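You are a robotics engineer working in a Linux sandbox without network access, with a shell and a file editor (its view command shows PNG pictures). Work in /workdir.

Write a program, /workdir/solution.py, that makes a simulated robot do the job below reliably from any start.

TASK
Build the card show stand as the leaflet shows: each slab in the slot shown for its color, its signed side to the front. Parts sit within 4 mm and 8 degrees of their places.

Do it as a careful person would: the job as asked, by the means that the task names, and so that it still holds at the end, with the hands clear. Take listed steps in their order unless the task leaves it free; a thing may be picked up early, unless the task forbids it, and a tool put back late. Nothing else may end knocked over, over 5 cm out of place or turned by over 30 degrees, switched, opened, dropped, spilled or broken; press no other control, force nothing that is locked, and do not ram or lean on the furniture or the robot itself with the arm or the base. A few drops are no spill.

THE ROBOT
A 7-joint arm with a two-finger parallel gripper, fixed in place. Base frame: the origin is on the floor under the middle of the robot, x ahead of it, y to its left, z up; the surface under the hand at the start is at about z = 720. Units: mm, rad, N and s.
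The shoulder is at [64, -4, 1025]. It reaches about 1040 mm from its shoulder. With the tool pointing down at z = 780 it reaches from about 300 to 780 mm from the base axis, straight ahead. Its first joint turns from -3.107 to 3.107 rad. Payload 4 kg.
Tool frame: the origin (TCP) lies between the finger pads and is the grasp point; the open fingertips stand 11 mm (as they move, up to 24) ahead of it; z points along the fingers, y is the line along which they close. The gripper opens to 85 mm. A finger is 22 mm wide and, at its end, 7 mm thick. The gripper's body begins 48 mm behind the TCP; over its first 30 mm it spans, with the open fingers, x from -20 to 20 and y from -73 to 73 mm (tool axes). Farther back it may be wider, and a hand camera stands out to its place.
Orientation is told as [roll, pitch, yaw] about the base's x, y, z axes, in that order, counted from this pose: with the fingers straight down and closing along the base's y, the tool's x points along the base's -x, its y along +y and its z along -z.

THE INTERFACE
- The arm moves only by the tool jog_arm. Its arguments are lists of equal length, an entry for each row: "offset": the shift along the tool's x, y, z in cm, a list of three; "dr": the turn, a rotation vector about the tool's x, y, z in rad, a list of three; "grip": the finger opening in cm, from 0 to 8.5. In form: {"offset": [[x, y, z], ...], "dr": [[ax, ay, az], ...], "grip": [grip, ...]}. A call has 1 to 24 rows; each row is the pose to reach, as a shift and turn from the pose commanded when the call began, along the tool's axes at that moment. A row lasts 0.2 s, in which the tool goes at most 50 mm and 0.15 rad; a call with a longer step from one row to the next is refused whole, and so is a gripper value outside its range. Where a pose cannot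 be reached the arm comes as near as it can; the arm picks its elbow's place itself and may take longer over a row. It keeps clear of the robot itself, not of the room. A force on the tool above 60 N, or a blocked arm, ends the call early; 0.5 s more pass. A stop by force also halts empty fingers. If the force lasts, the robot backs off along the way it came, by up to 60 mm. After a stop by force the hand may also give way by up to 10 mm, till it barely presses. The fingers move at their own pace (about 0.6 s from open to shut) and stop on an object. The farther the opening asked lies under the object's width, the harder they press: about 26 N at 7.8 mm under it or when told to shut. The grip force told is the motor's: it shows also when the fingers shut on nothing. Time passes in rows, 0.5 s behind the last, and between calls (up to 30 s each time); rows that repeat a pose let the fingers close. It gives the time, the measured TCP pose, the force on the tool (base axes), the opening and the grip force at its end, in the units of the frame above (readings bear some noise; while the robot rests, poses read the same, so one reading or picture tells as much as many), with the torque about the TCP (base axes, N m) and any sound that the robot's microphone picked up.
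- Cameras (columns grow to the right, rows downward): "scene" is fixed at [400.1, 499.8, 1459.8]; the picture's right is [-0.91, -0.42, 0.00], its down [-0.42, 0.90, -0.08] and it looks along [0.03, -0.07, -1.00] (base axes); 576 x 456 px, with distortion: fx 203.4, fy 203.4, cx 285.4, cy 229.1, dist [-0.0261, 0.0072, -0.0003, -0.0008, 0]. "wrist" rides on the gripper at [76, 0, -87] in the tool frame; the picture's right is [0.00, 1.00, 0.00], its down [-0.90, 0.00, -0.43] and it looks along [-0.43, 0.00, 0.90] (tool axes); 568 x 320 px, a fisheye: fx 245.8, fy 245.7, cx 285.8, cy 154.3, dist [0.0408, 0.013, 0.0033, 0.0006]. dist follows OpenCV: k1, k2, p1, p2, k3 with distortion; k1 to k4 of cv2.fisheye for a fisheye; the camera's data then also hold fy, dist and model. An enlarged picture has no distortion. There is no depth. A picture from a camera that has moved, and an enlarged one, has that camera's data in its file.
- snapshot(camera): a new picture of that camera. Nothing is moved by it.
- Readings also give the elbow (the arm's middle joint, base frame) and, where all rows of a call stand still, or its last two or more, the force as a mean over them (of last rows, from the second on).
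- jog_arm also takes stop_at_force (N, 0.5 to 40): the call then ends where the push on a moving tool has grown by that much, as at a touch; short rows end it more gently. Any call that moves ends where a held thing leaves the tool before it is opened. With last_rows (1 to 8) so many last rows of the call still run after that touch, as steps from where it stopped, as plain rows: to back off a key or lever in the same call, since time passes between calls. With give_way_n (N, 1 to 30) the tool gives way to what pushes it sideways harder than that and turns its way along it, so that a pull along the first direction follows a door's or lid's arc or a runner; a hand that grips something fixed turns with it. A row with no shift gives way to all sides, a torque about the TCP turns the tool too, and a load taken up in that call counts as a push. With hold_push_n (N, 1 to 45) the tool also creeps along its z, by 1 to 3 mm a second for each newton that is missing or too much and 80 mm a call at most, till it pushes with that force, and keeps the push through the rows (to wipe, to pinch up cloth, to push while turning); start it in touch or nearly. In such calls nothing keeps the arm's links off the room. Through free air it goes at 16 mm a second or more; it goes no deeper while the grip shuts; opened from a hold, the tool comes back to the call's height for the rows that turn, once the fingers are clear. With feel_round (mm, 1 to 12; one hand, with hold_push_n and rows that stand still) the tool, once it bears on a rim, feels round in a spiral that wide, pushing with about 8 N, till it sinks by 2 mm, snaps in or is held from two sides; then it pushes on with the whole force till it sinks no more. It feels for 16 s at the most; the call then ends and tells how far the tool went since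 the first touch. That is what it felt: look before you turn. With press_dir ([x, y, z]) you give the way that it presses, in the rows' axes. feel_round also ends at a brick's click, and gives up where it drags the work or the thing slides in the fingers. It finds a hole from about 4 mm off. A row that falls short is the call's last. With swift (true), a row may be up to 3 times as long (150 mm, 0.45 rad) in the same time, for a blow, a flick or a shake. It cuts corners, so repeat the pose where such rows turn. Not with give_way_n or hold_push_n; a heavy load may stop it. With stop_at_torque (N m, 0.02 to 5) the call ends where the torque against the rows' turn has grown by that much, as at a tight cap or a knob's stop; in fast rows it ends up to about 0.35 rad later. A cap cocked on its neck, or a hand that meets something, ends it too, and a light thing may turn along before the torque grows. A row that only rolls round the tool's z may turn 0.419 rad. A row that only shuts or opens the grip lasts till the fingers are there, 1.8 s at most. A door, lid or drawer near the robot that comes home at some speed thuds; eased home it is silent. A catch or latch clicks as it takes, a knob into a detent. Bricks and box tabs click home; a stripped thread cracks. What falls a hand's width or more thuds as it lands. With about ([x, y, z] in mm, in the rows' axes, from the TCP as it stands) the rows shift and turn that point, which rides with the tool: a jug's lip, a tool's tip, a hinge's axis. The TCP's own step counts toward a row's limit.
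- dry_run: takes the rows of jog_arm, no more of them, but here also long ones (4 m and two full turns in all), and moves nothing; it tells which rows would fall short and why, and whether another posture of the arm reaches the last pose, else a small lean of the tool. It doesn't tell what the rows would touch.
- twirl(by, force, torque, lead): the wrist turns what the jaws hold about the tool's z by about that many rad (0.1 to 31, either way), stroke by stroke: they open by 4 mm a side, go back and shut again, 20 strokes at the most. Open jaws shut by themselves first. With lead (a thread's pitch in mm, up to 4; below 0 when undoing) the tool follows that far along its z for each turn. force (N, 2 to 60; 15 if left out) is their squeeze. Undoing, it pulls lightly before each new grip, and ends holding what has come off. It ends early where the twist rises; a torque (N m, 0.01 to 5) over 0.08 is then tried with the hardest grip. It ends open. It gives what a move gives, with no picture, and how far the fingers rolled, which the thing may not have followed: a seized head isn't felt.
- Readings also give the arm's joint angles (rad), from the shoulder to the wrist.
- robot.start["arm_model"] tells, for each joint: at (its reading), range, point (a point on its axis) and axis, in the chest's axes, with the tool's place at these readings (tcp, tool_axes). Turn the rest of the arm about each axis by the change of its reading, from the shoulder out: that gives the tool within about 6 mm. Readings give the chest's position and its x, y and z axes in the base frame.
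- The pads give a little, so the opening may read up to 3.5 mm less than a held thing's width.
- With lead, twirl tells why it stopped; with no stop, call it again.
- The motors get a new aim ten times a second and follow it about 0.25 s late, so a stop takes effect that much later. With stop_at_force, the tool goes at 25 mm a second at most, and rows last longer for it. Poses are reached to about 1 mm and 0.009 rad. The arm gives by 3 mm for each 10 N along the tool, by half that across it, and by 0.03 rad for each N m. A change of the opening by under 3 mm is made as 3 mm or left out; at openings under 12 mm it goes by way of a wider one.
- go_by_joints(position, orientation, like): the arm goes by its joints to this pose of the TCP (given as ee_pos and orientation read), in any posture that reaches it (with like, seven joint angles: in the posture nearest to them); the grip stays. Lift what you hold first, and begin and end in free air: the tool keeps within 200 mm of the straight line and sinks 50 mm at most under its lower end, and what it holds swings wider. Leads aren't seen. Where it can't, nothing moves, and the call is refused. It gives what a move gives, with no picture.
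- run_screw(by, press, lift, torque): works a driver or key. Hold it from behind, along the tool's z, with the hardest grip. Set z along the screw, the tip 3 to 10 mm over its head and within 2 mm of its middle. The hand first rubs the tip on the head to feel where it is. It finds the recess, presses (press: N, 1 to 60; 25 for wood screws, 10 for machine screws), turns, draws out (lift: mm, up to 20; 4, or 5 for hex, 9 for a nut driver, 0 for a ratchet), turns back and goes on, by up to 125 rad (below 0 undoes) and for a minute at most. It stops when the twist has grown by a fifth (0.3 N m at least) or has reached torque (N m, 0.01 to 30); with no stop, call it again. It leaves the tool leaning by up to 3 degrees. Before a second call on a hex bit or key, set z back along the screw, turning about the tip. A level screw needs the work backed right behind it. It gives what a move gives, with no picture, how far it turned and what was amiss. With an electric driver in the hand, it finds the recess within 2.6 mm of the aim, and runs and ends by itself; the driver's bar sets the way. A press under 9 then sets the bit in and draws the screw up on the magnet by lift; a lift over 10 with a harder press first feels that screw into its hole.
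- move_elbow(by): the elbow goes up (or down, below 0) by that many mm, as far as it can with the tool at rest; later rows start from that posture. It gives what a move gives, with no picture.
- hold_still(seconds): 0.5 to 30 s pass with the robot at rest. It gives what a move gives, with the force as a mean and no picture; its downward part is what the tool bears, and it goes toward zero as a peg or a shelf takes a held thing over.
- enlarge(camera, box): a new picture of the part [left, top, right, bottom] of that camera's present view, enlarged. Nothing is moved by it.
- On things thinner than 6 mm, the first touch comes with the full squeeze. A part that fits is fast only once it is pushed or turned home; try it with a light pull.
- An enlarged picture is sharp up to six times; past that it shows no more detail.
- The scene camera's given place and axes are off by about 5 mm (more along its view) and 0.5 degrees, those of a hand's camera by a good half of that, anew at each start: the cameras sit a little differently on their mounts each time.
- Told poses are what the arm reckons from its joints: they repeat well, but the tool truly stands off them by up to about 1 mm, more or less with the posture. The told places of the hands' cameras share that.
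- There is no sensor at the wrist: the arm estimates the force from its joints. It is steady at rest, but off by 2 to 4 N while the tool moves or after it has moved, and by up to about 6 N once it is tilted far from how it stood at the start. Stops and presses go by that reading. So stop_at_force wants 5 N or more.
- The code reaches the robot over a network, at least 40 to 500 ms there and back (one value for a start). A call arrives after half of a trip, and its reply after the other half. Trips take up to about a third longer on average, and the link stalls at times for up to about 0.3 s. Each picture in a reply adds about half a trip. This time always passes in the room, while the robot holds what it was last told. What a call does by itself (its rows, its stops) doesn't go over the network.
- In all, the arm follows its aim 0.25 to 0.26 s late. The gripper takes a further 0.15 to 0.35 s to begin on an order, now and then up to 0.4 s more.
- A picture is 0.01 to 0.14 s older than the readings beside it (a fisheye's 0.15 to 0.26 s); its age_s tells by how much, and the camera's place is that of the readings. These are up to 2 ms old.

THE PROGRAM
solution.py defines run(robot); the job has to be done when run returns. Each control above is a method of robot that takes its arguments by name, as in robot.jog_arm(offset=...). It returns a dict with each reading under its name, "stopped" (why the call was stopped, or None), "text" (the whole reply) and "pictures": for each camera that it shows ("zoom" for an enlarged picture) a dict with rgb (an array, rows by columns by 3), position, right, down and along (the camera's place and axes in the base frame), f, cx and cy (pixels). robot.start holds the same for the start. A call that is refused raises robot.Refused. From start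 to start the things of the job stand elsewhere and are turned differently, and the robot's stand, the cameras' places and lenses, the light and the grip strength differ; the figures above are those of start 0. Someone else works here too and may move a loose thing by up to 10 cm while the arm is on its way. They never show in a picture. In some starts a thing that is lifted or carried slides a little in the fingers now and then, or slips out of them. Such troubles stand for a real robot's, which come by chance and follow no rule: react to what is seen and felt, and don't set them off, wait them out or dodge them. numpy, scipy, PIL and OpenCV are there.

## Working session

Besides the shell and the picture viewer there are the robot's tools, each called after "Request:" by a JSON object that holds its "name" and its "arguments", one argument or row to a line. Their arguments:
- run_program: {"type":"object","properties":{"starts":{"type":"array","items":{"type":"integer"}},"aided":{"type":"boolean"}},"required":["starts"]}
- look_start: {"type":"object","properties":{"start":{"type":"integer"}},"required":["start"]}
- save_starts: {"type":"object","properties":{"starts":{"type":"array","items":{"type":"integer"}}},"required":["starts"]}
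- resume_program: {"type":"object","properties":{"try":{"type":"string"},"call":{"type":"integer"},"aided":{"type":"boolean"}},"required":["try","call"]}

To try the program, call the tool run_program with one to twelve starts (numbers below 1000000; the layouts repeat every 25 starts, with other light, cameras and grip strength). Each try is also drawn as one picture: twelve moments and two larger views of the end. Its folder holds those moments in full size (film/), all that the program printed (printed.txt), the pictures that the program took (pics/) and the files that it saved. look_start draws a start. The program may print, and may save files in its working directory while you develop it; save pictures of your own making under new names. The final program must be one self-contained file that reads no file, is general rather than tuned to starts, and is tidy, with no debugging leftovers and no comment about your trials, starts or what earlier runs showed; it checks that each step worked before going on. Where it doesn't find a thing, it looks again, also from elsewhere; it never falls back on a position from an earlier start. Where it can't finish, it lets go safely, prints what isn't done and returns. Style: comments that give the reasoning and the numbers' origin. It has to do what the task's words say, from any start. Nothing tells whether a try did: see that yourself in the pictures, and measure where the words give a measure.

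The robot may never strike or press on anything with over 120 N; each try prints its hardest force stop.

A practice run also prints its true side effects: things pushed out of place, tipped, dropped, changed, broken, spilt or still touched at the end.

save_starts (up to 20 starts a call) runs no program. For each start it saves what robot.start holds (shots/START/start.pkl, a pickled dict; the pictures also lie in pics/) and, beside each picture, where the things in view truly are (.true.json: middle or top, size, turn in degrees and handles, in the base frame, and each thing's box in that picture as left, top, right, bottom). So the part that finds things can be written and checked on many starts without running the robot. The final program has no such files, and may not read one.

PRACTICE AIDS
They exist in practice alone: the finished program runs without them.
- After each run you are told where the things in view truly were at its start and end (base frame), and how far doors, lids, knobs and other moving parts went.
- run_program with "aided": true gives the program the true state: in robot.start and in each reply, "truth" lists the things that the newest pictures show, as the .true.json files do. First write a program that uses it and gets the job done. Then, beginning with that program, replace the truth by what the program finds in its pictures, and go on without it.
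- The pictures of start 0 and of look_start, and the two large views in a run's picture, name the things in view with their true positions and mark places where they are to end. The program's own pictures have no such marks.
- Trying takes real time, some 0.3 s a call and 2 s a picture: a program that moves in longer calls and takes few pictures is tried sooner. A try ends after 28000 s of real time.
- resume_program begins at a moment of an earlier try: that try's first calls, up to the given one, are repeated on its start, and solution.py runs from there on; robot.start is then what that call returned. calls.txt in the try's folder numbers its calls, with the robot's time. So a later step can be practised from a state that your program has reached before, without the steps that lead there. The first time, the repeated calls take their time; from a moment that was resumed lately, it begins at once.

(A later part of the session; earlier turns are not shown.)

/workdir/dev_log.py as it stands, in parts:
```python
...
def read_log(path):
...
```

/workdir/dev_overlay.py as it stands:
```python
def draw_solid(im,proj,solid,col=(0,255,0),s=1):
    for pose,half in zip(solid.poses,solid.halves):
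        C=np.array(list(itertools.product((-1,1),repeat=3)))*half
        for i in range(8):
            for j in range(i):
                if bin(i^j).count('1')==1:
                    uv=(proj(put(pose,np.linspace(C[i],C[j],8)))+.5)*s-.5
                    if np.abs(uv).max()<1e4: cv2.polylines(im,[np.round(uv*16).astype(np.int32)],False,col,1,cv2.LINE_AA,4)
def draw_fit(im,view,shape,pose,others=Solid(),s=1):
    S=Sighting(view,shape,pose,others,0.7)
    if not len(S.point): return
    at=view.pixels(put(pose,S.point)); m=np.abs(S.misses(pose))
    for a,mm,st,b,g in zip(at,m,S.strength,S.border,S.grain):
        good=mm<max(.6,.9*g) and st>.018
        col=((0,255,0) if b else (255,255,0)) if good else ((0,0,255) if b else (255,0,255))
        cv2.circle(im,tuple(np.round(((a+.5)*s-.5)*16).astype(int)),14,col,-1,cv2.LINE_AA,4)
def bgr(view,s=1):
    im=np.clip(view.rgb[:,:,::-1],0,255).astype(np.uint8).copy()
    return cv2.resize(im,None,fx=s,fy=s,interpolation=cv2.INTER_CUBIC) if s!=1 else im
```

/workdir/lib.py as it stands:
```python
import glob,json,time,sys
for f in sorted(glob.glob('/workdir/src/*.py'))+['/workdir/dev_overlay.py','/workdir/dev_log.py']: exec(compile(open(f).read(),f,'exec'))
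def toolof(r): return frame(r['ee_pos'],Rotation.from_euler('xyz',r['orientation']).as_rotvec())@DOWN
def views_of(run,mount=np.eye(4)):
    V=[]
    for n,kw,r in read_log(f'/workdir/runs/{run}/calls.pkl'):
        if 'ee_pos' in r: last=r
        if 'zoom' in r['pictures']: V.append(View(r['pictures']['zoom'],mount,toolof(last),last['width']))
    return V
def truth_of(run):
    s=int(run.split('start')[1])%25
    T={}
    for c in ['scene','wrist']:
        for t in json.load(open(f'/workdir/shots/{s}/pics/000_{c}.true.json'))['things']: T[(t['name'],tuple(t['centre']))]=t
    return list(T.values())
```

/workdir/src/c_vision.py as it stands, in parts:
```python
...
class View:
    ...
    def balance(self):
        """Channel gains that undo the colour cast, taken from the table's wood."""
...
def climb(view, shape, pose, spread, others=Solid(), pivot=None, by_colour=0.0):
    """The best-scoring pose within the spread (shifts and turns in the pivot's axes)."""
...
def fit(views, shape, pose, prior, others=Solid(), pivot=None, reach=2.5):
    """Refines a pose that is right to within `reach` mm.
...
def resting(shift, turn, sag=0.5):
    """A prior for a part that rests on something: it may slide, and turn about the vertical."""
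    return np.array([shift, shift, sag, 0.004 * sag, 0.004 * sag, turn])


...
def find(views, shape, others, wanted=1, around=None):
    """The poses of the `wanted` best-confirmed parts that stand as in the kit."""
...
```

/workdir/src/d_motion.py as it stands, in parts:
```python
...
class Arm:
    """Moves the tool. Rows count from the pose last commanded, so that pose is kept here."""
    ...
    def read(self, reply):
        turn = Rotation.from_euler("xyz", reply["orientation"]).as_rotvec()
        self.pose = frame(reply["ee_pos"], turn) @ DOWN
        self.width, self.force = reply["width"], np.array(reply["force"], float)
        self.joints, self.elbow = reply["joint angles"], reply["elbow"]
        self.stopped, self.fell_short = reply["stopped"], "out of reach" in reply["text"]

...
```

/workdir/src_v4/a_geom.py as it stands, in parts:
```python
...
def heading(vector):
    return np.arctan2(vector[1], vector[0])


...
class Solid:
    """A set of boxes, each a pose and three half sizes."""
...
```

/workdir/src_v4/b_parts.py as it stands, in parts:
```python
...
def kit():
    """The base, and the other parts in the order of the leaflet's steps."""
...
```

```bash
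cd /workdir && cat > t38.py <<'E'
exec(open('/workdir/lib.py').read())
L=read_log('runs/025_start77/calls.pkl')
class R: start=L[0][2]
arm=Arm(R); print(arm.mount[:3,3])
V=views_of('025_start77',arm.mount)
base,parts=kit()
g=np.median([v.balance() for v in V[:6]],axis=0)
for v in V: v.gain=g
P=find(V[:6],base.shape,Solid())[0]; print(P[:3,3],np.degrees(heading(P[:3,0])))
for v in V[6:10]:
    c,s=climb(v,base.shape,P,resting(12,.06,0))
    f,m=fit([v],base.shape,c,[4,4,4,.01,.01,.02])
    print(c[:3,3],s,f[:3,3],np.degrees(heading(f[:3,0])),m)
    c,s=climb(v,base.shape,P,[14,14,8,0,0,.06])
    f,m=fit([v],base.shape,c,[4,4,4,.01,.01,.02])
    print('   ',c[:3,3],s,f[:3,3],np.degrees(heading(f[:3,0])),m)
E
python3 t38.py; python3 - <<'E'
import cv2,numpy as np
ims=[cv2.imread('/workdir/runs/025_start84/ov_%d_hunt.jpg'%k) for k in (380,396,441)]
cv2.imwrite('/tmp/m2.png',np.vstack([i[:,:1600] for i in ims]))
E
```

```text
[ 76.83  -0.33 -87.25]
[422.04 272.18 749.86] 140.47092722510857
[423.63 269.17 749.86] 0.7649538616085829 [423.61 269.1  749.52] 140.4529899172039 0.9999999999999998
    [423.56 269.07 749.47] 0.7640935406687883 [423.61 269.1  749.52] 140.45306530743377 0.9999999999999998
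[426.81 276.71 749.86] 0.7571380844492325 [426.79 276.69 749.75] 140.43848936561182 0.9999999999999994
    [426.86 276.84 749.58] 0.7573333069698475 [426.79 276.69 749.75] 140.43847789833427 0.9999999999999994
[437.26 278.67 749.86] 0.4919872549562588 [436.63 277.98 746.12] 140.35737549841568 0.9999999999999996
    [436.51 277.76 745.21] 0.7162258847972663 [436.62 277.98 746.11] 140.35684559289888 0.9999999999999996
[433.62 276.53 749.86] 0.6705389925690278 [432.76 275.96 751.8 ] 140.58579586909073 1.0
    [432.98 276.08 751.61] 0.7238422981228719 [432.75 275.96 751.8 ] 140.58601569630736 1.0
```

View /tmp/m2.png

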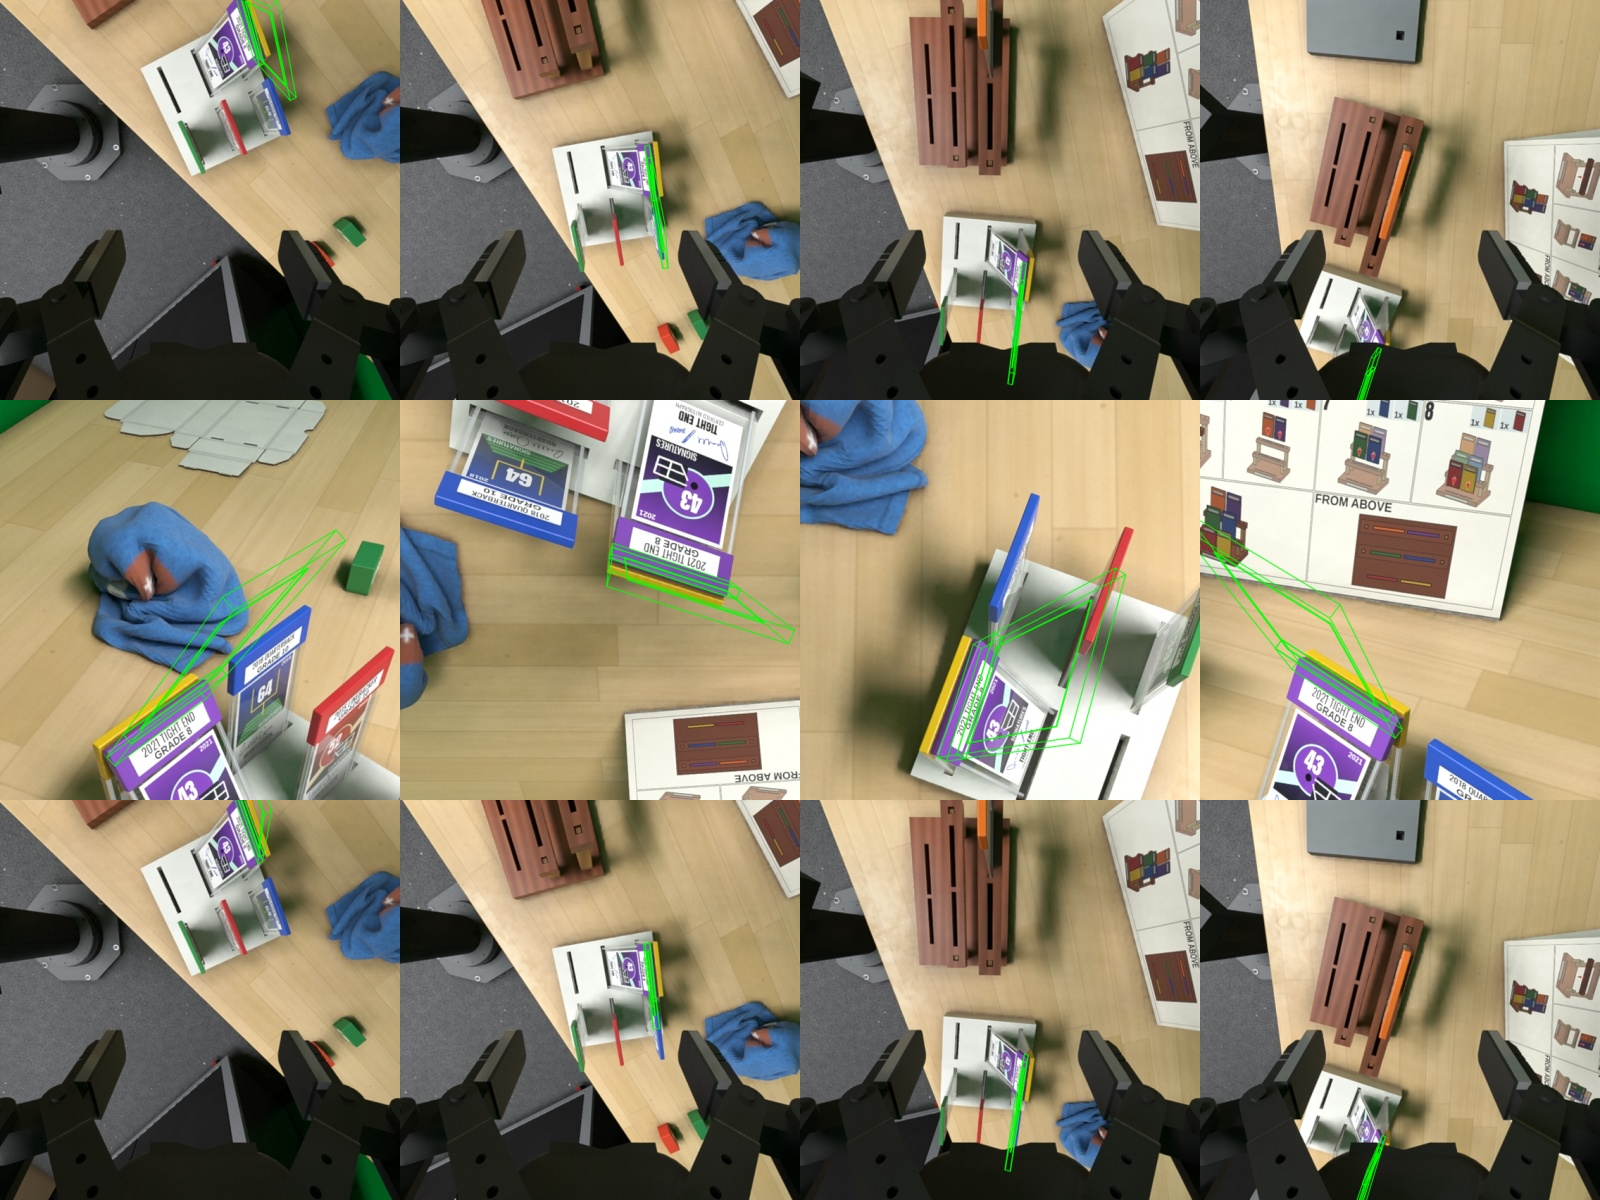

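```bash
cd /workdir && grep -v "elbow" runs/025_start81/trace.txt | awk '$1>400 && $1<960' | grep -v "see_loose\|see_built\|plan\|insert" | cut -c1-200 | head -50; grep -v "elbow" runs/025_start81/trace.txt | awk '$1>1110' | grep  "hunt\|push\|find_f" | cut -c1-200
```

```text
  403 #236 DROP middle rail [428. 363. 912.]
  405 #237 TROUBLE in deliver injected drop rwa:1.00 w 0.0 F [-0.1, -0.8, -0.3] 
  433 #259 check_parts lost: middle rail  cpu 2
  433 #259 find_standing lost: middle rail  cpu 9
  433 #259   hunt rail walnut (array([476.7 , 393.15, 759.54]), array([-0.66, -0.75, -0.02])) 0.57
  488 #274   hunt rail walnut (array([478.  , 392.4 , 760.92]), array([ 0.66,  0.75, -0.01])) 0.22
  488 #274   hunt rail walnut (array([477.53, 391.02, 801.9 ]), array([0.67, 0.74, 0.07])) 0.38
  545 #289   hunt rail walnut (array([486.32, 385.29, 762.14]), array([ 0.63,  0.71, -0.3 ])) 0.28
  545 #289 find_fallen mir:None  cpu 72
  598 #318 find_standing lost: middle rail  cpu 25
  598 #318   hunt rail walnut (array([485.57, 384.39, 759.1 ]), array([ 0.66,  0.75, -0.04])) 0.44
  654 #334   hunt rail walnut (array([486.79, 384.85, 760.09]), array([ 0.67,  0.75, -0.01])) 0.25
  654 #334   hunt rail walnut (array([482.98, 386.66, 800.23]), array([0.67, 0.74, 0.05])) 0.29
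  710 #349   hunt rail walnut (array([459.86, 410.06, 757.59]), array([ 0.65,  0.74, -0.17])) 0.21
  710 #349 find_fallen mir:None  cpu 119
  710 #349 survey rat:668,124,733/112/0 fot:244,591,730/148/0 mir:None ors:588,147,794/-68/0 pus:648,172,794/-68/0 grs:628,51,794/112/0 bls:749,101,794/-66/0 res:688,76,794/-68/0 yes:709,197,794/113/0
  757 #369 pick orange slab w 6.5 at [  1.   0. 100.] tool z [-0.  0. -1.] q [573.2    1.06   1.69   0.  ]  cpu 1
  765 #373 see_joint held [ 0.1  0.2 -0.1] [ 1 -1 -1] stand [-0.7  0.4  0.2] [2 2 0] sor:1.00 bwa:0.91 rwa:0.97 cpu 0
  769 #375 carry to stand roll 0.00/0.00 depth 15.0 down 1.00 q [542.05   1.27  -1.32  -0.  ] j [ 0.    1.27 -1.32]  cpu 0
  769 #376 see_joint held [-0.   0.1 -0.1] [0 0 0] stand [ 0.3  0.3 -0.4] [1 0 0] sor:1.00 bwa:0.86 rwa:0.91 cpu 0
  811 #402 pick purple slab w 6.5 at [  1.   0. 100.] tool z [ 0.  0. -1.] q [635.97   1.22   1.68   0.  ]  cpu 1
  820 #406 see_joint held [0.2 0.2 0.2] [0 0 1] stand [-0.1 -0.4  0.3] [-1  0 -1] spu:1.00 bwa:0.83 rwa:0.88 cpu 0
  824 #408 carry to stand roll 0.00/0.00 depth 15.0 down 1.00 q [531.17   1.25  -1.51  -0.  ] j [-0.09  1.25 -1.54]  cpu 0
  824 #409 see_joint held [0. 0. 0.] [ 0  0 -1] stand [ 0.3  0.6 -0.2] [ 2 -1  0] spu:1.00 bwa:0.86 rwa:0.85 cpu 0
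  871 #439 pick red slab w 6.5 at [  0.   0. 100.] tool z [ 0.  0. -1.] q [652.67   1.26   1.84   0.  ]  cpu 1
  878 #443 see_joint held [-0.1  0.2 -0.3] [ 0  0 -1] stand [-0.6 -0.1  0.4] [0 4 2] sre:1.00 bwa:0.89 cpu 0
  882 #445   cut short stopped in row 4: the force on the tool changed by as much a F [1.2 0.5 1.1] w 6.5 [ -0.1  -0.  -19.6] [-7 -1  1] []
  885 #449 see_joint held [ 0.  -0.  -0.1] [ 0  0 -2] stand [0.1 0.1 0. ] [1 0 1] sre:1.00 bwa:0.89 cpu 0
  888 #451   cut short stopped in row 5: the force on the tool changed by as much a F [0.3 0.2 0.4] w 6.5 [  0.6  -0.9 -19.6] [-6 -1  3] []
  892 #455 see_joint held [-0.  0. -0.] [ 0  0 -1] stand [0.2 0.2 0.1] [0 0 0] sre:1.00 bwa:0.89 cpu 0
  895 #457   cut short stopped in row 4: the force on the tool changed by as much a F [1.1 0.9 0.8] w 6.5 [ -0.2   1.  -19.4] [-6  0  4] []
  898 #461 see_joint held [-0.   0.1  0. ] [ 1  0 -1] stand [-0.1  0.   0.1] [0 0 0] sre:1.00 bwa:0.89 cpu 0
  902 #463   cut short stopped in row 5: the force on the tool changed by as much a F [ 0.7  1.2 -0.2] w 6.5 [ -0.3  -0.2 -19.3] [2 2 5] []
  905 #467 see_joint held [ 0. -0. -0.] [0 0 0] stand [-0.2 -0.3 -0.4] [-1  0  0] sre:1.00 bwa:0.90 cpu 0
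  909 #469   cut short stopped in row 5: the force on the tool changed by as much a F [ 0.3  1.1 -0.4] w 6.5 [  0.2  -0.7 -19.5] [-1  1  4] []
  910 #470 TROUBLE in carry the red slab keeps shifting sre:1.00 bwa:0.90 w 6.5 F [0.9, 0.7, -0.7] 
  916 #475 see_joint held [ 0.1  0.1 -0. ] [0 0 1] stand [0.3 0.1 0.2] [0 0 0] sre:1.00 bwa:0.92 cpu 0
  920 #477   cut short stopped in row 4: the force on the tool changed by as much a F [-0.1  2.1  0.8] w 6.5 [  0.    0.3 -19.5] [0 1 3] []
  923 #481 see_joint held [-0.  -0.1 -0. ] [0 0 0] stand [-0.1 -0.1 -0.2] [0 0 0] sre:1.00 bwa:0.90 cpu 0
  927 #483   cut short stopped in row 4: the force on the tool changed by as much a F [ 1.2  1.6 -0.4] w 6.5 [  0.1  -0.2 -19.3] [-1  1  4] []
  930 #487 see_joint held [ 0.   0.1 -0. ] [0 0 0] stand [ 0.  -0.   0.1] [0 0 0] sre:1.00 bwa:0.89 cpu 0
  934 #489   cut short stopped in row 5: the force on the tool changed by as much a F [0.8 1.2 0.4] w 6.5 [ -0.3  -0.8 -19.5] [6 3 3] []
  937 #493 see_joint held [-0.1  0.  -0. ] [0 0 0] stand [0.1 0.3 0.2] [1 0 0] sre:1.00 bwa:0.89 cpu 0
  941 #495   cut short stopped in row 5: the force on the tool changed by as much a F [ 2.   1.5 -0.8] w 6.5 [  0.2  -0.1 -18.1] [ 7 -3  1] []
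  944 #499 see_joint held [-0.  -0.  -0.1] [0 0 0] stand [-0.1  0.   0.1] [ 0 -1  1] sre:1.00 bwa:0.88 cpu 0
  948 #501   cut short stopped in row 4: the force on the tool changed by as much a F [0.6 1.1 1.4] w 6.5 [  0.    0.8 -19.2] [0 0 2] []
  949 #502 TROUBLE in carry the red slab keeps shifting sre:1.00 bwa:0.88 w 6.5 F [0.6, 0.9, -1.4] 
  957 #507 see_joint held [0.  0.1 0.1] [1 0 1] stand [0. 0. 0.] [0 0 0] sre:1.00 tpa:0.86 cpu 0
 1140 #644   hunt rail walnut (array([476.63, 391.75, 758.66]), array([0.66, 0.75, 0.01])) 0.54
 1202 #662   hunt rail walnut (array([477.3, 390.4, 767. ]), array([-0.66, -0.74, -0.11])) 0.44
 1202 #662   hunt rail walnut (array([477.87, 390.54, 800.7 ]), array([0.66, 0.74, 0.09])) 0.36
 1258 #678   hunt rail walnut (array([482.78, 387.87, 761.05]), array([0.66, 0.75, 0.06])) 0.45
 1258 #678 find_fallen mir:None  cpu 73
 1258 #678   hunt slab yellow (array([630.24, 180.26, 750.85]), array([ 0.51, -0.86, -0.  ])) 0.91
 1311 #692   hunt slab yellow (array([630.33, 180.12, 750.84]), array([ 0.5 , -0.87,  0.  ])) 0.92
 1311 #692 find_fallen yes:630,180,751/-150/90  cpu 32
 1360 #721   hunt rail walnut (array([481.83, 384.36, 763.85]), array([-0.65, -0.72, -0.22])) 0.43
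 1413 #736   hunt rail walnut (array([450.83, 416.38, 760.09]), array([-0.66, -0.75, -0.03])) 0.35
 1413 #736   hunt rail walnut (array([402.54, 330.41, 759.89]), array([ 0.49,  0.87, -0.08])) 0.23
 1466 #750   hunt rail walnut (array([401.43, 369.02, 830.26]), array([ 0.39,  0.84, -0.37])) 0.34
 1466 #750 find_fallen mir:None  cpu 131
 1622 #839   hunt rail walnut (array([427.26, 344.33, 759.1 ]), array([-0.32, -0.95,  0.  ])) 0.59
 1684 #857   hunt rail walnut (array([428.84, 343.09, 757.94]), array([-0.32, -0.95,  0.01])) 0.59
 1684 #857 find_fallen mir:429,343,758/162/89  cpu 36
 1730 #864 push middle rail to [291.1 404.8 795.9] F [1.9 0.2 0.6]  cpu 5
 1760 #886   hunt rail walnut (array([425.64, 345.26, 759.31]), array([-0.32, -0.95, -0.  ])) 0.58
 1823 #904   hunt rail walnut (array([428.71, 343.72, 758.29]), array([-0.31, -0.95,  0.02])) 0.54
 1823 #904 find_fallen mir:429,344,758/162/89  cpu 36
 1864 #910 push middle rail to [288.8 406.4 795. ] F [ 2.1 -0.5  0. ]  cpu 6
 1890 #931   hunt rail walnut (array([466.79, 332.13, 758.92]), array([-0.31, -0.95,  0.01])) 0.50
 1950 #949   hunt rail walnut (array([430.35, 343.51, 759.3 ]), array([-0.31, -0.95, -0.01])) 0.62
 1950 #949 find_fallen mir:430,344,759/162/91  cpu 34
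 1950 #949 push middle rail to [553.6 245.  928.5] F [ 1.3  0.9 -0.5]  cpu 19
```

```bash
cd /workdir && grep -v "elbow" runs/025_start82/trace.txt | awk '($1>295 && $1<560) || ($1>995 && $1<1800)' | grep -v "check_parts\|find_st" | cut -c1-190 | head -120
```

```text
  297 #159 DROP left short post [470. 448. 862.]
  299 #160 TROUBLE in deliver injected drop poa:0.99 w 0.0 F [-0.5, 0.1, 1.0] 
  328 #182   hunt post oak (array([482.41, 465.12, 774.67]), array([0.34, 0.48, 0.81])) 0.72
  380 #197   hunt post oak (array([482.48, 465.14, 774.87]), array([0.35, 0.48, 0.8 ])) 0.87
  380 #197 find_fallen lep:482,465,775/61/36  cpu 32
  380 #197 survey rat:704,152,733/141/0 fot:296,599,729/140/0 lep:482,465,775/61/36 rip:315,668,766/52/0 mir:296,600,750/140/0 ors:622,134,794/-39/0 pus:664,184,793/-38/0 grs:703,69,794/141/
  380 #197   plan left short post open 40 [ 0.  0. 65.] [array([0., 0., 4.]), array([ -9.72, -17.48,  20.  ])] down 0.98 cpu 1
  403 #201 see_loose left short post [ 0.  0. -0.] [ 1  0 -1] poa:1.00 cpu 0
  412 #207 TROUBLE in see_loose the left short post is not where it was poa:0.00 w 39.6 F [-0.2, 0.7, -0.3] 
  447 #231   hunt post oak (array([481.91, 464.3 , 774.16]), array([0.34, 0.47, 0.81])) 0.71
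  495 #246   hunt post oak (array([482.42, 464.83, 776.06]), array([0.33, 0.47, 0.82])) 0.86
  495 #246 find_fallen lep:482,465,776/60/35  cpu 26
  495 #246 survey rat:704,152,733/141/0 fot:296,599,729/140/0 lep:482,465,776/60/35 rip:315,668,766/52/0 mir:296,600,750/140/0 ors:622,134,794/-39/0 pus:663,184,793/-38/0 grs:703,69,794/141/
  495 #246   plan left short post open 40 [ 0.  0. 65.] [array([0., 0., 4.]), array([-10.  , -17.32,  20.  ])] down 0.98 cpu 2
  522 #252 see_loose left short post [-0.3 -0.2 -0.7] [ 3  0 -3] poa:0.91 cpu 0
  529 #256 see_loose left short post [ 0.2  0.  -0.8] [ 1  0 -2] poa:0.90 cpu 0
  545 #267 pick left short post w 20.0 at [ 0.  0. 26.] tool z [ 0.73  0.   -0.69] q [553.86   0.71  -2.83  -0.13]  cpu 3
  558 #272 see_joint held [ 0.1 -0.3 -0.3] [ 3  0 -2] stand [ 1.6  0.4 -0.2] [-1 -1  0] poa:0.93 bwa:0.97 cpu 0
 1002 #511 DROP red slab [487. 367. 769.]
 1004 #512 TROUBLE in deliver injected drop sre:1.00 w 6.4 F [2.0, 0.2, 0.7] 
 1010 #517 see_joint held [-58.6  -0.9  20.8] [ -4 594   2] stand [ 0.  -0.7 -0.3] [ 0 -3 -3] sre:0.78 bwa:0.89 cpu 1
 1015 #520 see_joint held [ 0.  -0.1 -0.4] [-1  0  1] stand [ 0.4  0.2 -0.1] [0 3 2] sre:0.95 bwa:0.89 cpu 0
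 1019 #522   cut short stopped in row 6: the force on the tool changed by as much a F [2.6 1.2 1.9] w 6.4 [-10.5   2.5 -10.6] [ -1 -15   0] []
 1023 #526 see_joint held [ 0.   0.1 -0.4] [1 0 0] stand [0.  0.  0.2] [0 0 2] sre:1.00 bwa:0.91 cpu 0
 1027 #528   cut short stopped in row 6: the force on the tool changed by as much a F [ 1.1 -0.1  0. ] w 6.4 [ -8.1   1.5 -10.6] [ -3 -17  -2] []
 1031 #532 see_joint held [-0.1  0.1 -0.1] [ 1  0 -1] stand [-0.1 -0.2 -0.1] [1 0 0] sre:1.00 bwa:0.92 cpu 0
 1035 #534   cut short stopped in row 3: the force on the tool changed by as much a F [-1.5 -0.1 -1.6] w 6.4 [-13.9   2.2 -19.9] [ 0 -1  3] []
 1038 #538 see_joint held [-0.1  0.1 -0. ] [ 1  0 -1] stand [0.1 0.4 0.1] [0 0 0] sre:0.93 bwa:0.92 cpu 0
 1043 #540   cut short stopped in row 6: the force on the tool changed by as much a F [1.3 0.6 1. ] w 6.4 [-9.   1.5 -9.7] [ 1 -5  1] []
 1044 #541 TROUBLE in carry the red slab keeps shifting sre:0.93 bwa:0.92 w 6.4 F [-0.5, 0.5, -0.6] 
 1053 #546 see_joint held [-0.  0. -0.] [0 0 0] stand [ 0. -0. -0.] [0 0 0] sre:0.97 tpa:1.00 cpu 0
 1059 #548 carry to rack! roll 0.00/0.00 depth 22.0 down 0.75 q [585.     0.84   1.41   0.92] j [-0.33  1.    1.3 ]  cpu 0
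 1059 #549 see_joint held [-0.1 -0.1  0.1] [-1  0  1] stand [ 0. -0. -0.] [0 0 0] sre:0.96 tpa:1.00 cpu 0
 1068 #554 insert True off [0.2 0.8 3.2] F [ 0.1 -2.3  8.8]   cpu 0
 1075 #557   plan red slab open 26 [ 0.  0. 65.] [array([-0.01, -0.02, 28.  ])] down 1.00 cpu 9
 1088 #561 TROUBLE in see_loose the red slab is not where it was sre:0.48 w 26.8 F [-0.8, 0.0, 0.2] 
 1119 #584   hunt slab red (array([808.97,  67.67, 779.97]), array([-0.73,  0.6 ,  0.32])) 0.73
 1180 #604   hunt slab red (array([808.89,  68.16, 780.5 ]), array([-0.73,  0.6 ,  0.33])) 0.83
 1180 #604 find_fallen res:809,68,781/-39/71  cpu 27
 1180 #604 survey rat:704,152,733/141/0 fot:296,599,729/140/0 res:809,68,781/-39/71 yes:704,235,793/141/0  cpu 33
 1180 #604   plan red slab open 26 [ 0.  0. 65.] [array([ 0.,  0., 28.])] down 0.54 cpu 62
 1222 #609 see_loose red slab [-0.1 -0.8  0. ] [-10   0  -2] sre:1.00 cpu 0
 1231 #615 see_loose red slab [-0.1 -0.5 -0.1] [-4  0 -1] sre:1.00 cpu 0
 1244 #623 pick red slab w 6.4 at [-0.  0. 96.] tool z [-0.23  0.   -0.97] q [580.07   0.9   -2.22   1.4 ]  cpu 63
 1251 #627 see_joint held [10.1 -0.5  1.6] [  -3 -197   -2] stand [-0.2  0.2 -0.2] [-2 -1 -1] sre:0.80 bwa:0.90 cpu 1
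 1255 #630 see_joint held [-0.  -0.1 -0.1] [-1  0 -2] stand [-0.5 -0.   0.2] [-1  0 -1] sre:0.82 bwa:0.87 cpu 1
 1261 #632 carry to stand roll 0.11/0.17 depth 11.2 down 0.90 q [594.94   1.22  -0.8   -0.46] j [-0.32  1.16 -0.97]  cpu 3
 1261 #633 see_joint held [-0.  -0.1 -0. ] [-1  0 -2] stand [-0.   0.3  0.2] [1 1 0] sre:0.82 bwa:0.90 cpu 1
 1267 #637   cut short  F [-0.1 -7.3 34.5] w 6.4 [ -6.7  -5.9 -22.8] [ 13 -14  -2] []
 1269 #638   cut short stopped in row 5: the force on the tool changed by as much a F [-1.7 -0.6 -1.2] w 6.4 [ -1.9  -2.1 -11.1] [16 -4 -3] []
 1270 #640 see_joint held [-0.  -0.1  0.6] [-1  0 -2] stand [0.2 0.5 0.1] [ 0  0 -2] sre:0.86 bwa:0.89 cpu 1
 1278 #645   cut short stopped in row 4: the force on the tool changed by as much a F [-1.5 -1.9  0.1] w 6.4 [ -7.   -3.7 -24.2] [ 22 -12  -8] []
 1280 #647 see_joint held [ 0.  -0.   0.1] [ 0  0 -1] stand [ 0.1 -0.3 -0.2] [0 0 2] sre:0.88 bwa:0.90 cpu 1
 1288 #652   cut short stopped in row 5: the force on the tool changed by as much a F [-0.8 -1.  -1.2] w 6.4 [ -7.3  -4.6 -19.4] [ 39 -25 -12] []
 1290 #654 see_joint held [-0.   0.2  0. ] [0 0 0] stand [-0.4 -0.1 -0. ] [ 0  0 -2] sre:0.89 bwa:0.93 cpu 0
 1298 #659   cut short stopped in row 7: the force on the tool changed by as much a F [ 1.   0.3 -0.3] w 6.4 [-1.7 -1.4 -6.2] [ 41 -30 -13] []
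 1299 #661 see_joint held [-0.  -0.1 -0. ] [0 0 0] stand [0.1 0.1 0.1] [0 0 2] sre:0.86 bwa:0.91 cpu 0
 1307 #666   cut short stopped in row 4: the force on the tool changed by as much a F [ 0.9 -0.3 -0.6] w 6.4 [ -5.7  -0.8 -12. ] [ 38 -29  -9] []
 1308 #668 see_joint held [-0.  -0.1 -0. ] [-1  0 -1] stand [-0.1  0.2  0. ] [0 0 0] sre:0.88 bwa:0.89 cpu 1
 1317 #673   cut short stopped in row 7: the force on the tool changed by as much a F [ 2.   0.3 -0.1] w 6.4 [-2.2 -0.  -4.2] [ 39 -31  -8] []
 1319 #675 see_joint held [ 0.   0.2 -0. ] [1 0 0] stand [ 0.1 -0.1 -0.3] [ 0 -1 -1] sre:0.88 bwa:0.92 cpu 0
 1327 #680   cut short stopped in row 7: the force on the tool changed by as much a F [ 1.5 -0.1 -1. ] w 6.4 [-2.2 -0.8 -4.9] [ 40 -32  -9] []
 1328 #682 see_joint held [-0.  0.  0.] [0 0 0] stand [-0.1 -0.1  0.3] [0 0 0] sre:0.90 bwa:0.89 cpu 0
 1336 #687   cut short stopped in row 4: the force on the tool changed by as much a F [-0.5 -1.3 -1.8] w 6.4 [ -6.   -1.1 -12.8] [ 36 -23 -11] []
 1337 #688 TROUBLE in insert the red slab does not go in sre:0.90 bwa:0.89 w 6.4 F [-0.6, -1.4, -2.1] 
 1344 #693 see_joint held [-0.   0.  -0.1] [1 0 1] stand [ 0.3  0.1 -0.1] [ 0 -1  0] sre:0.88 bwa:0.85 cpu 0
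 1349 #695 carry to stand roll 0.11/0.17 depth 11.2 down 0.89 q [586.42   1.18  -0.74  -0.5 ] j [-0.31  1.12 -0.9 ]  cpu 1
 1349 #696 see_joint held [-0.  -0.1 -0. ] [-1  0 -1] stand [-0.2  0.   0.1] [0 1 0] sre:0.90 bwa:0.92 cpu 0
 1357 #701   cut short stopped in row 7: the force on the tool changed by as much a F [-0.7  0.8 -2.5] w 6.4 [-2.  -0.8 -4.9] [ 33 -28  -8] []
 1358 #703 see_joint held [-0.1  0.1 -0. ] [1 0 1] stand [-0.   0.1  0. ] [0 0 0] sre:0.88 bwa:0.91 cpu 0
 1367 #708   cut short stopped in row 8: the force on the tool changed by as much a F [ 1.   0.  -0.5] w 6.4 [-1.8 -0.3 -4.3] [ 37 -33  -9] []
 1368 #710 see_joint held [-0. -0. -0.] [0 0 0] stand [ 0.2 -0.1 -0.2] [0 0 1] sre:0.88 bwa:0.92 cpu 1
 1376 #714   cut short stopped in row 7: the force on the tool changed by as much a F [ 1.1 -0.4 -2.2] w 6.4 [-2.7  0.3 -5.3] [ 35 -34 -10] []
 1377 #716 see_joint held [-0.   0.1 -0. ] [0 0 0] stand [ 0.  -0.   0.2] [0 0 0] sre:0.88 bwa:0.93 cpu 1
 1385 #721   cut short stopped in row 4: the force on the tool changed by as much a F [ 0.8  1.9 -0.7] w 6.4 [ -4.7  -1.7 -12.4] [ 37 -34 -12] []
 1387 #723 see_joint held [ 0.  0. -0.] [0 0 0] stand [ 0.1 -0.1 -0.2] [ 0  0 -2] sre:0.89 bwa:0.90 cpu 0
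 1393 #727   cut short stopped in row 4: the force on the tool changed by as much a F [ 1.1  0.3 -1.4] w 6.4 [ -5.1  -0.5 -12.3] [ 36 -35 -14] []
 1394 #729 see_joint held [-0.  -0.1 -0. ] [-1  0 -1] stand [-0.3  0.2  0.2] [0 0 2] sre:0.87 bwa:0.91 cpu 1
 1403 #734   cut short stopped in row 8: the force on the tool changed by as much a F [ 0.  -0.7 -3.2] w 6.4 [-1.8 -0.4 -4. ] [ 38 -39  -7] []
 1403 #734 insert True off [-0.1 -0.5  4.9] F [ 0.  -0.7 -3.2] stopped in row 8: th  cpu 3
 1409 #738 see_built red slab [ 0.5 -0.1 -0.1] [44  4 -6] sre:0.34 cpu 0
 1409 #738 TROUBLE in deliver the red slab is not in its place sre:0.34 w 12.0 F [0.4, 1.3, -1.1] 
 1423 #744   cut short  F [ 0.4 -0.1 -1.7] w 85.2 [-17.    0.5  20.6] [10 58  9] []
 1430 #746 TROUBLE in survey a move was cut short (out of reach) sre:0.34 w 85.2 F [0.2, -0.9, -0.4] 
 1435 #748   can_go False time: 1434.6
 1452 #753   untwist [ 0.29  0.69 -0.31  1.01 -0.26  1.51 -1.04] -> [ 0.55  0.06 -0.16  1.66  0.01  1.43 -0.11] None
 1475 #772   hunt slab red (array([524.69, 344.07, 783.19]), array([ 0.81, -0.58,  0.01])) 0.67
 1535 #789   hunt slab red (array([524.09, 343.34, 782.78]), array([ 0.82, -0.57,  0.  ])) 0.86
 1535 #789 find_fallen res:524,343,783/-108/90  cpu 34
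 1535 #789 survey rat:704,152,733/141/0 fot:296,599,729/140/0 res:524,343,783/-108/90 yes:704,235,793/141/0  cpu 41
 1535 #789   no grip red slab cpu 14
 1586 #797 push red slab to [594.7 292.9 804.4] F [-0.5 -2.  -1.3]  cpu 37
 1586 #797 TROUBLE in pick the red slab could not be gripped where it was  w 0.0 F [-0.5, -2.0, -1.3] 
 1616 #818   hunt slab red (array([449.96, 395.43, 783.7 ]), array([ 0.78, -0.62,  0.04])) 0.51
 1667 #833   hunt slab red (array([446.89, 394.63, 782.68]), array([ 0.79, -0.62,  0.  ])) 0.82
 1667 #833 find_fallen res:447,395,783/35/90  cpu 31
 1667 #833 survey rat:704,152,733/141/0 fot:296,599,729/140/0 res:447,395,783/35/90 yes:704,235,793/142/0  cpu 36
 1667 #833   no grip red slab cpu 10
 1714 #840 push red slab to [518.4 336.1 800.4] F [ 0.7  0.3 -1.1]  cpu 36
 1714 #840 TROUBLE in pick the red slab could not be gripped where it was  w 0.0 F [0.7, 0.3, -1.1] 
 1743 #861   hunt slab red (array([481.41, 368.63, 792.94]), array([-0.76,  0.46,  0.46])) 0.34
 1793 #876   hunt slab red (array([408.18, 422.15, 781.57]), array([ 0.69, -0.63,  0.35])) 0.87
 1793 #876 find_fallen res:408,422,782/-34/69  cpu 31
 1793 #876 survey rat:704,152,733/141/0 fot:296,599,729/140/0 res:408,422,782/-34/69 yes:704,236,793/142/0  cpu 38
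 1793 #876   plan red slab open 26 [ 0.  0. 65.] [array([ 0.,  0., 28.])] down 0.92 cpu 20
```

```bash
cd /workdir && ls && wc -l src/*.py && cat mk.sh build.py ed.py
```

```text
Z0.pkl
build.py
cal0.npy
cal0.py
cal1.py
cam.py
dev_drop.py
dev_extra.py
dev_log.py
dev_overlay.py
dev_resume.py
dev_trace.py
dev_x.py
drops.pkl
drops.py
ed.py
held.pkl
hunt_dev.py
lib.py
meas.py
mk.sh
mkres.py
montage.py
mot.py
o1.txt
o2.txt
pics
prof
runs
shots
solution.py
src
src_v1
src_v2
src_v3
src_v4
start0
t1.py
t10.py
t11.py
t12.py
t13.py
t14.py
t15.py
t16.py
t17.py
t18.py
t19.py
t2.py
t20.py
t21.py
t22.py
t23.py
t24.py
t25.py
t26.py
t27.py
t28.py
t29.py
t3.py
t30.py
t31.py
t32.py
t33.py
t34.py
t35.py
t36.py
t37.py
t38.py
t4.py
t5.py
t6.py
t7.py
t8.py
t9.py
truthsum.py
x1.py
   224 src/a_geom.py
   208 src/b_parts.py
   567 src/c_vision.py
   298 src/d_motion.py
   354 src/e_plan.py
   743 src/f_build.py
  2394 total
python3 build.py dev_overlay.py dev_log.py dev_trace.py "$@"
import sys,glob
parts=sorted(glob.glob('/workdir/src/*.py'))
s=''.join(open(p).read() for p in parts)
for extra in sys.argv[1:]: s+='\n\n'+open(extra).read()
open('/workdir/solution.py','w').write(s)
compile(s,'solution.py','exec'); print(len(s.splitlines()),'lines')
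def sub(path,old,new,n=1):
    s=open(path).read(); assert s.count(old)>=1,(path,old)
    if n==1: assert s.count(old)==1,(path,old,s.count(old))
    open(path,'w').write(s.replace(old,new))
def cut(path,start,end,new=''):
    s=open(path).read(); i=s.index(start); j=s.index(end,i) if end else len(s)
    open(path,'w').write(s[:i]+new+s[j:])
A,B,C,D,E_,F=['/workdir/src/'+n+'.py' for n in ('a_geom','b_parts','c_vision','d_motion','e_plan','f_build')]
```

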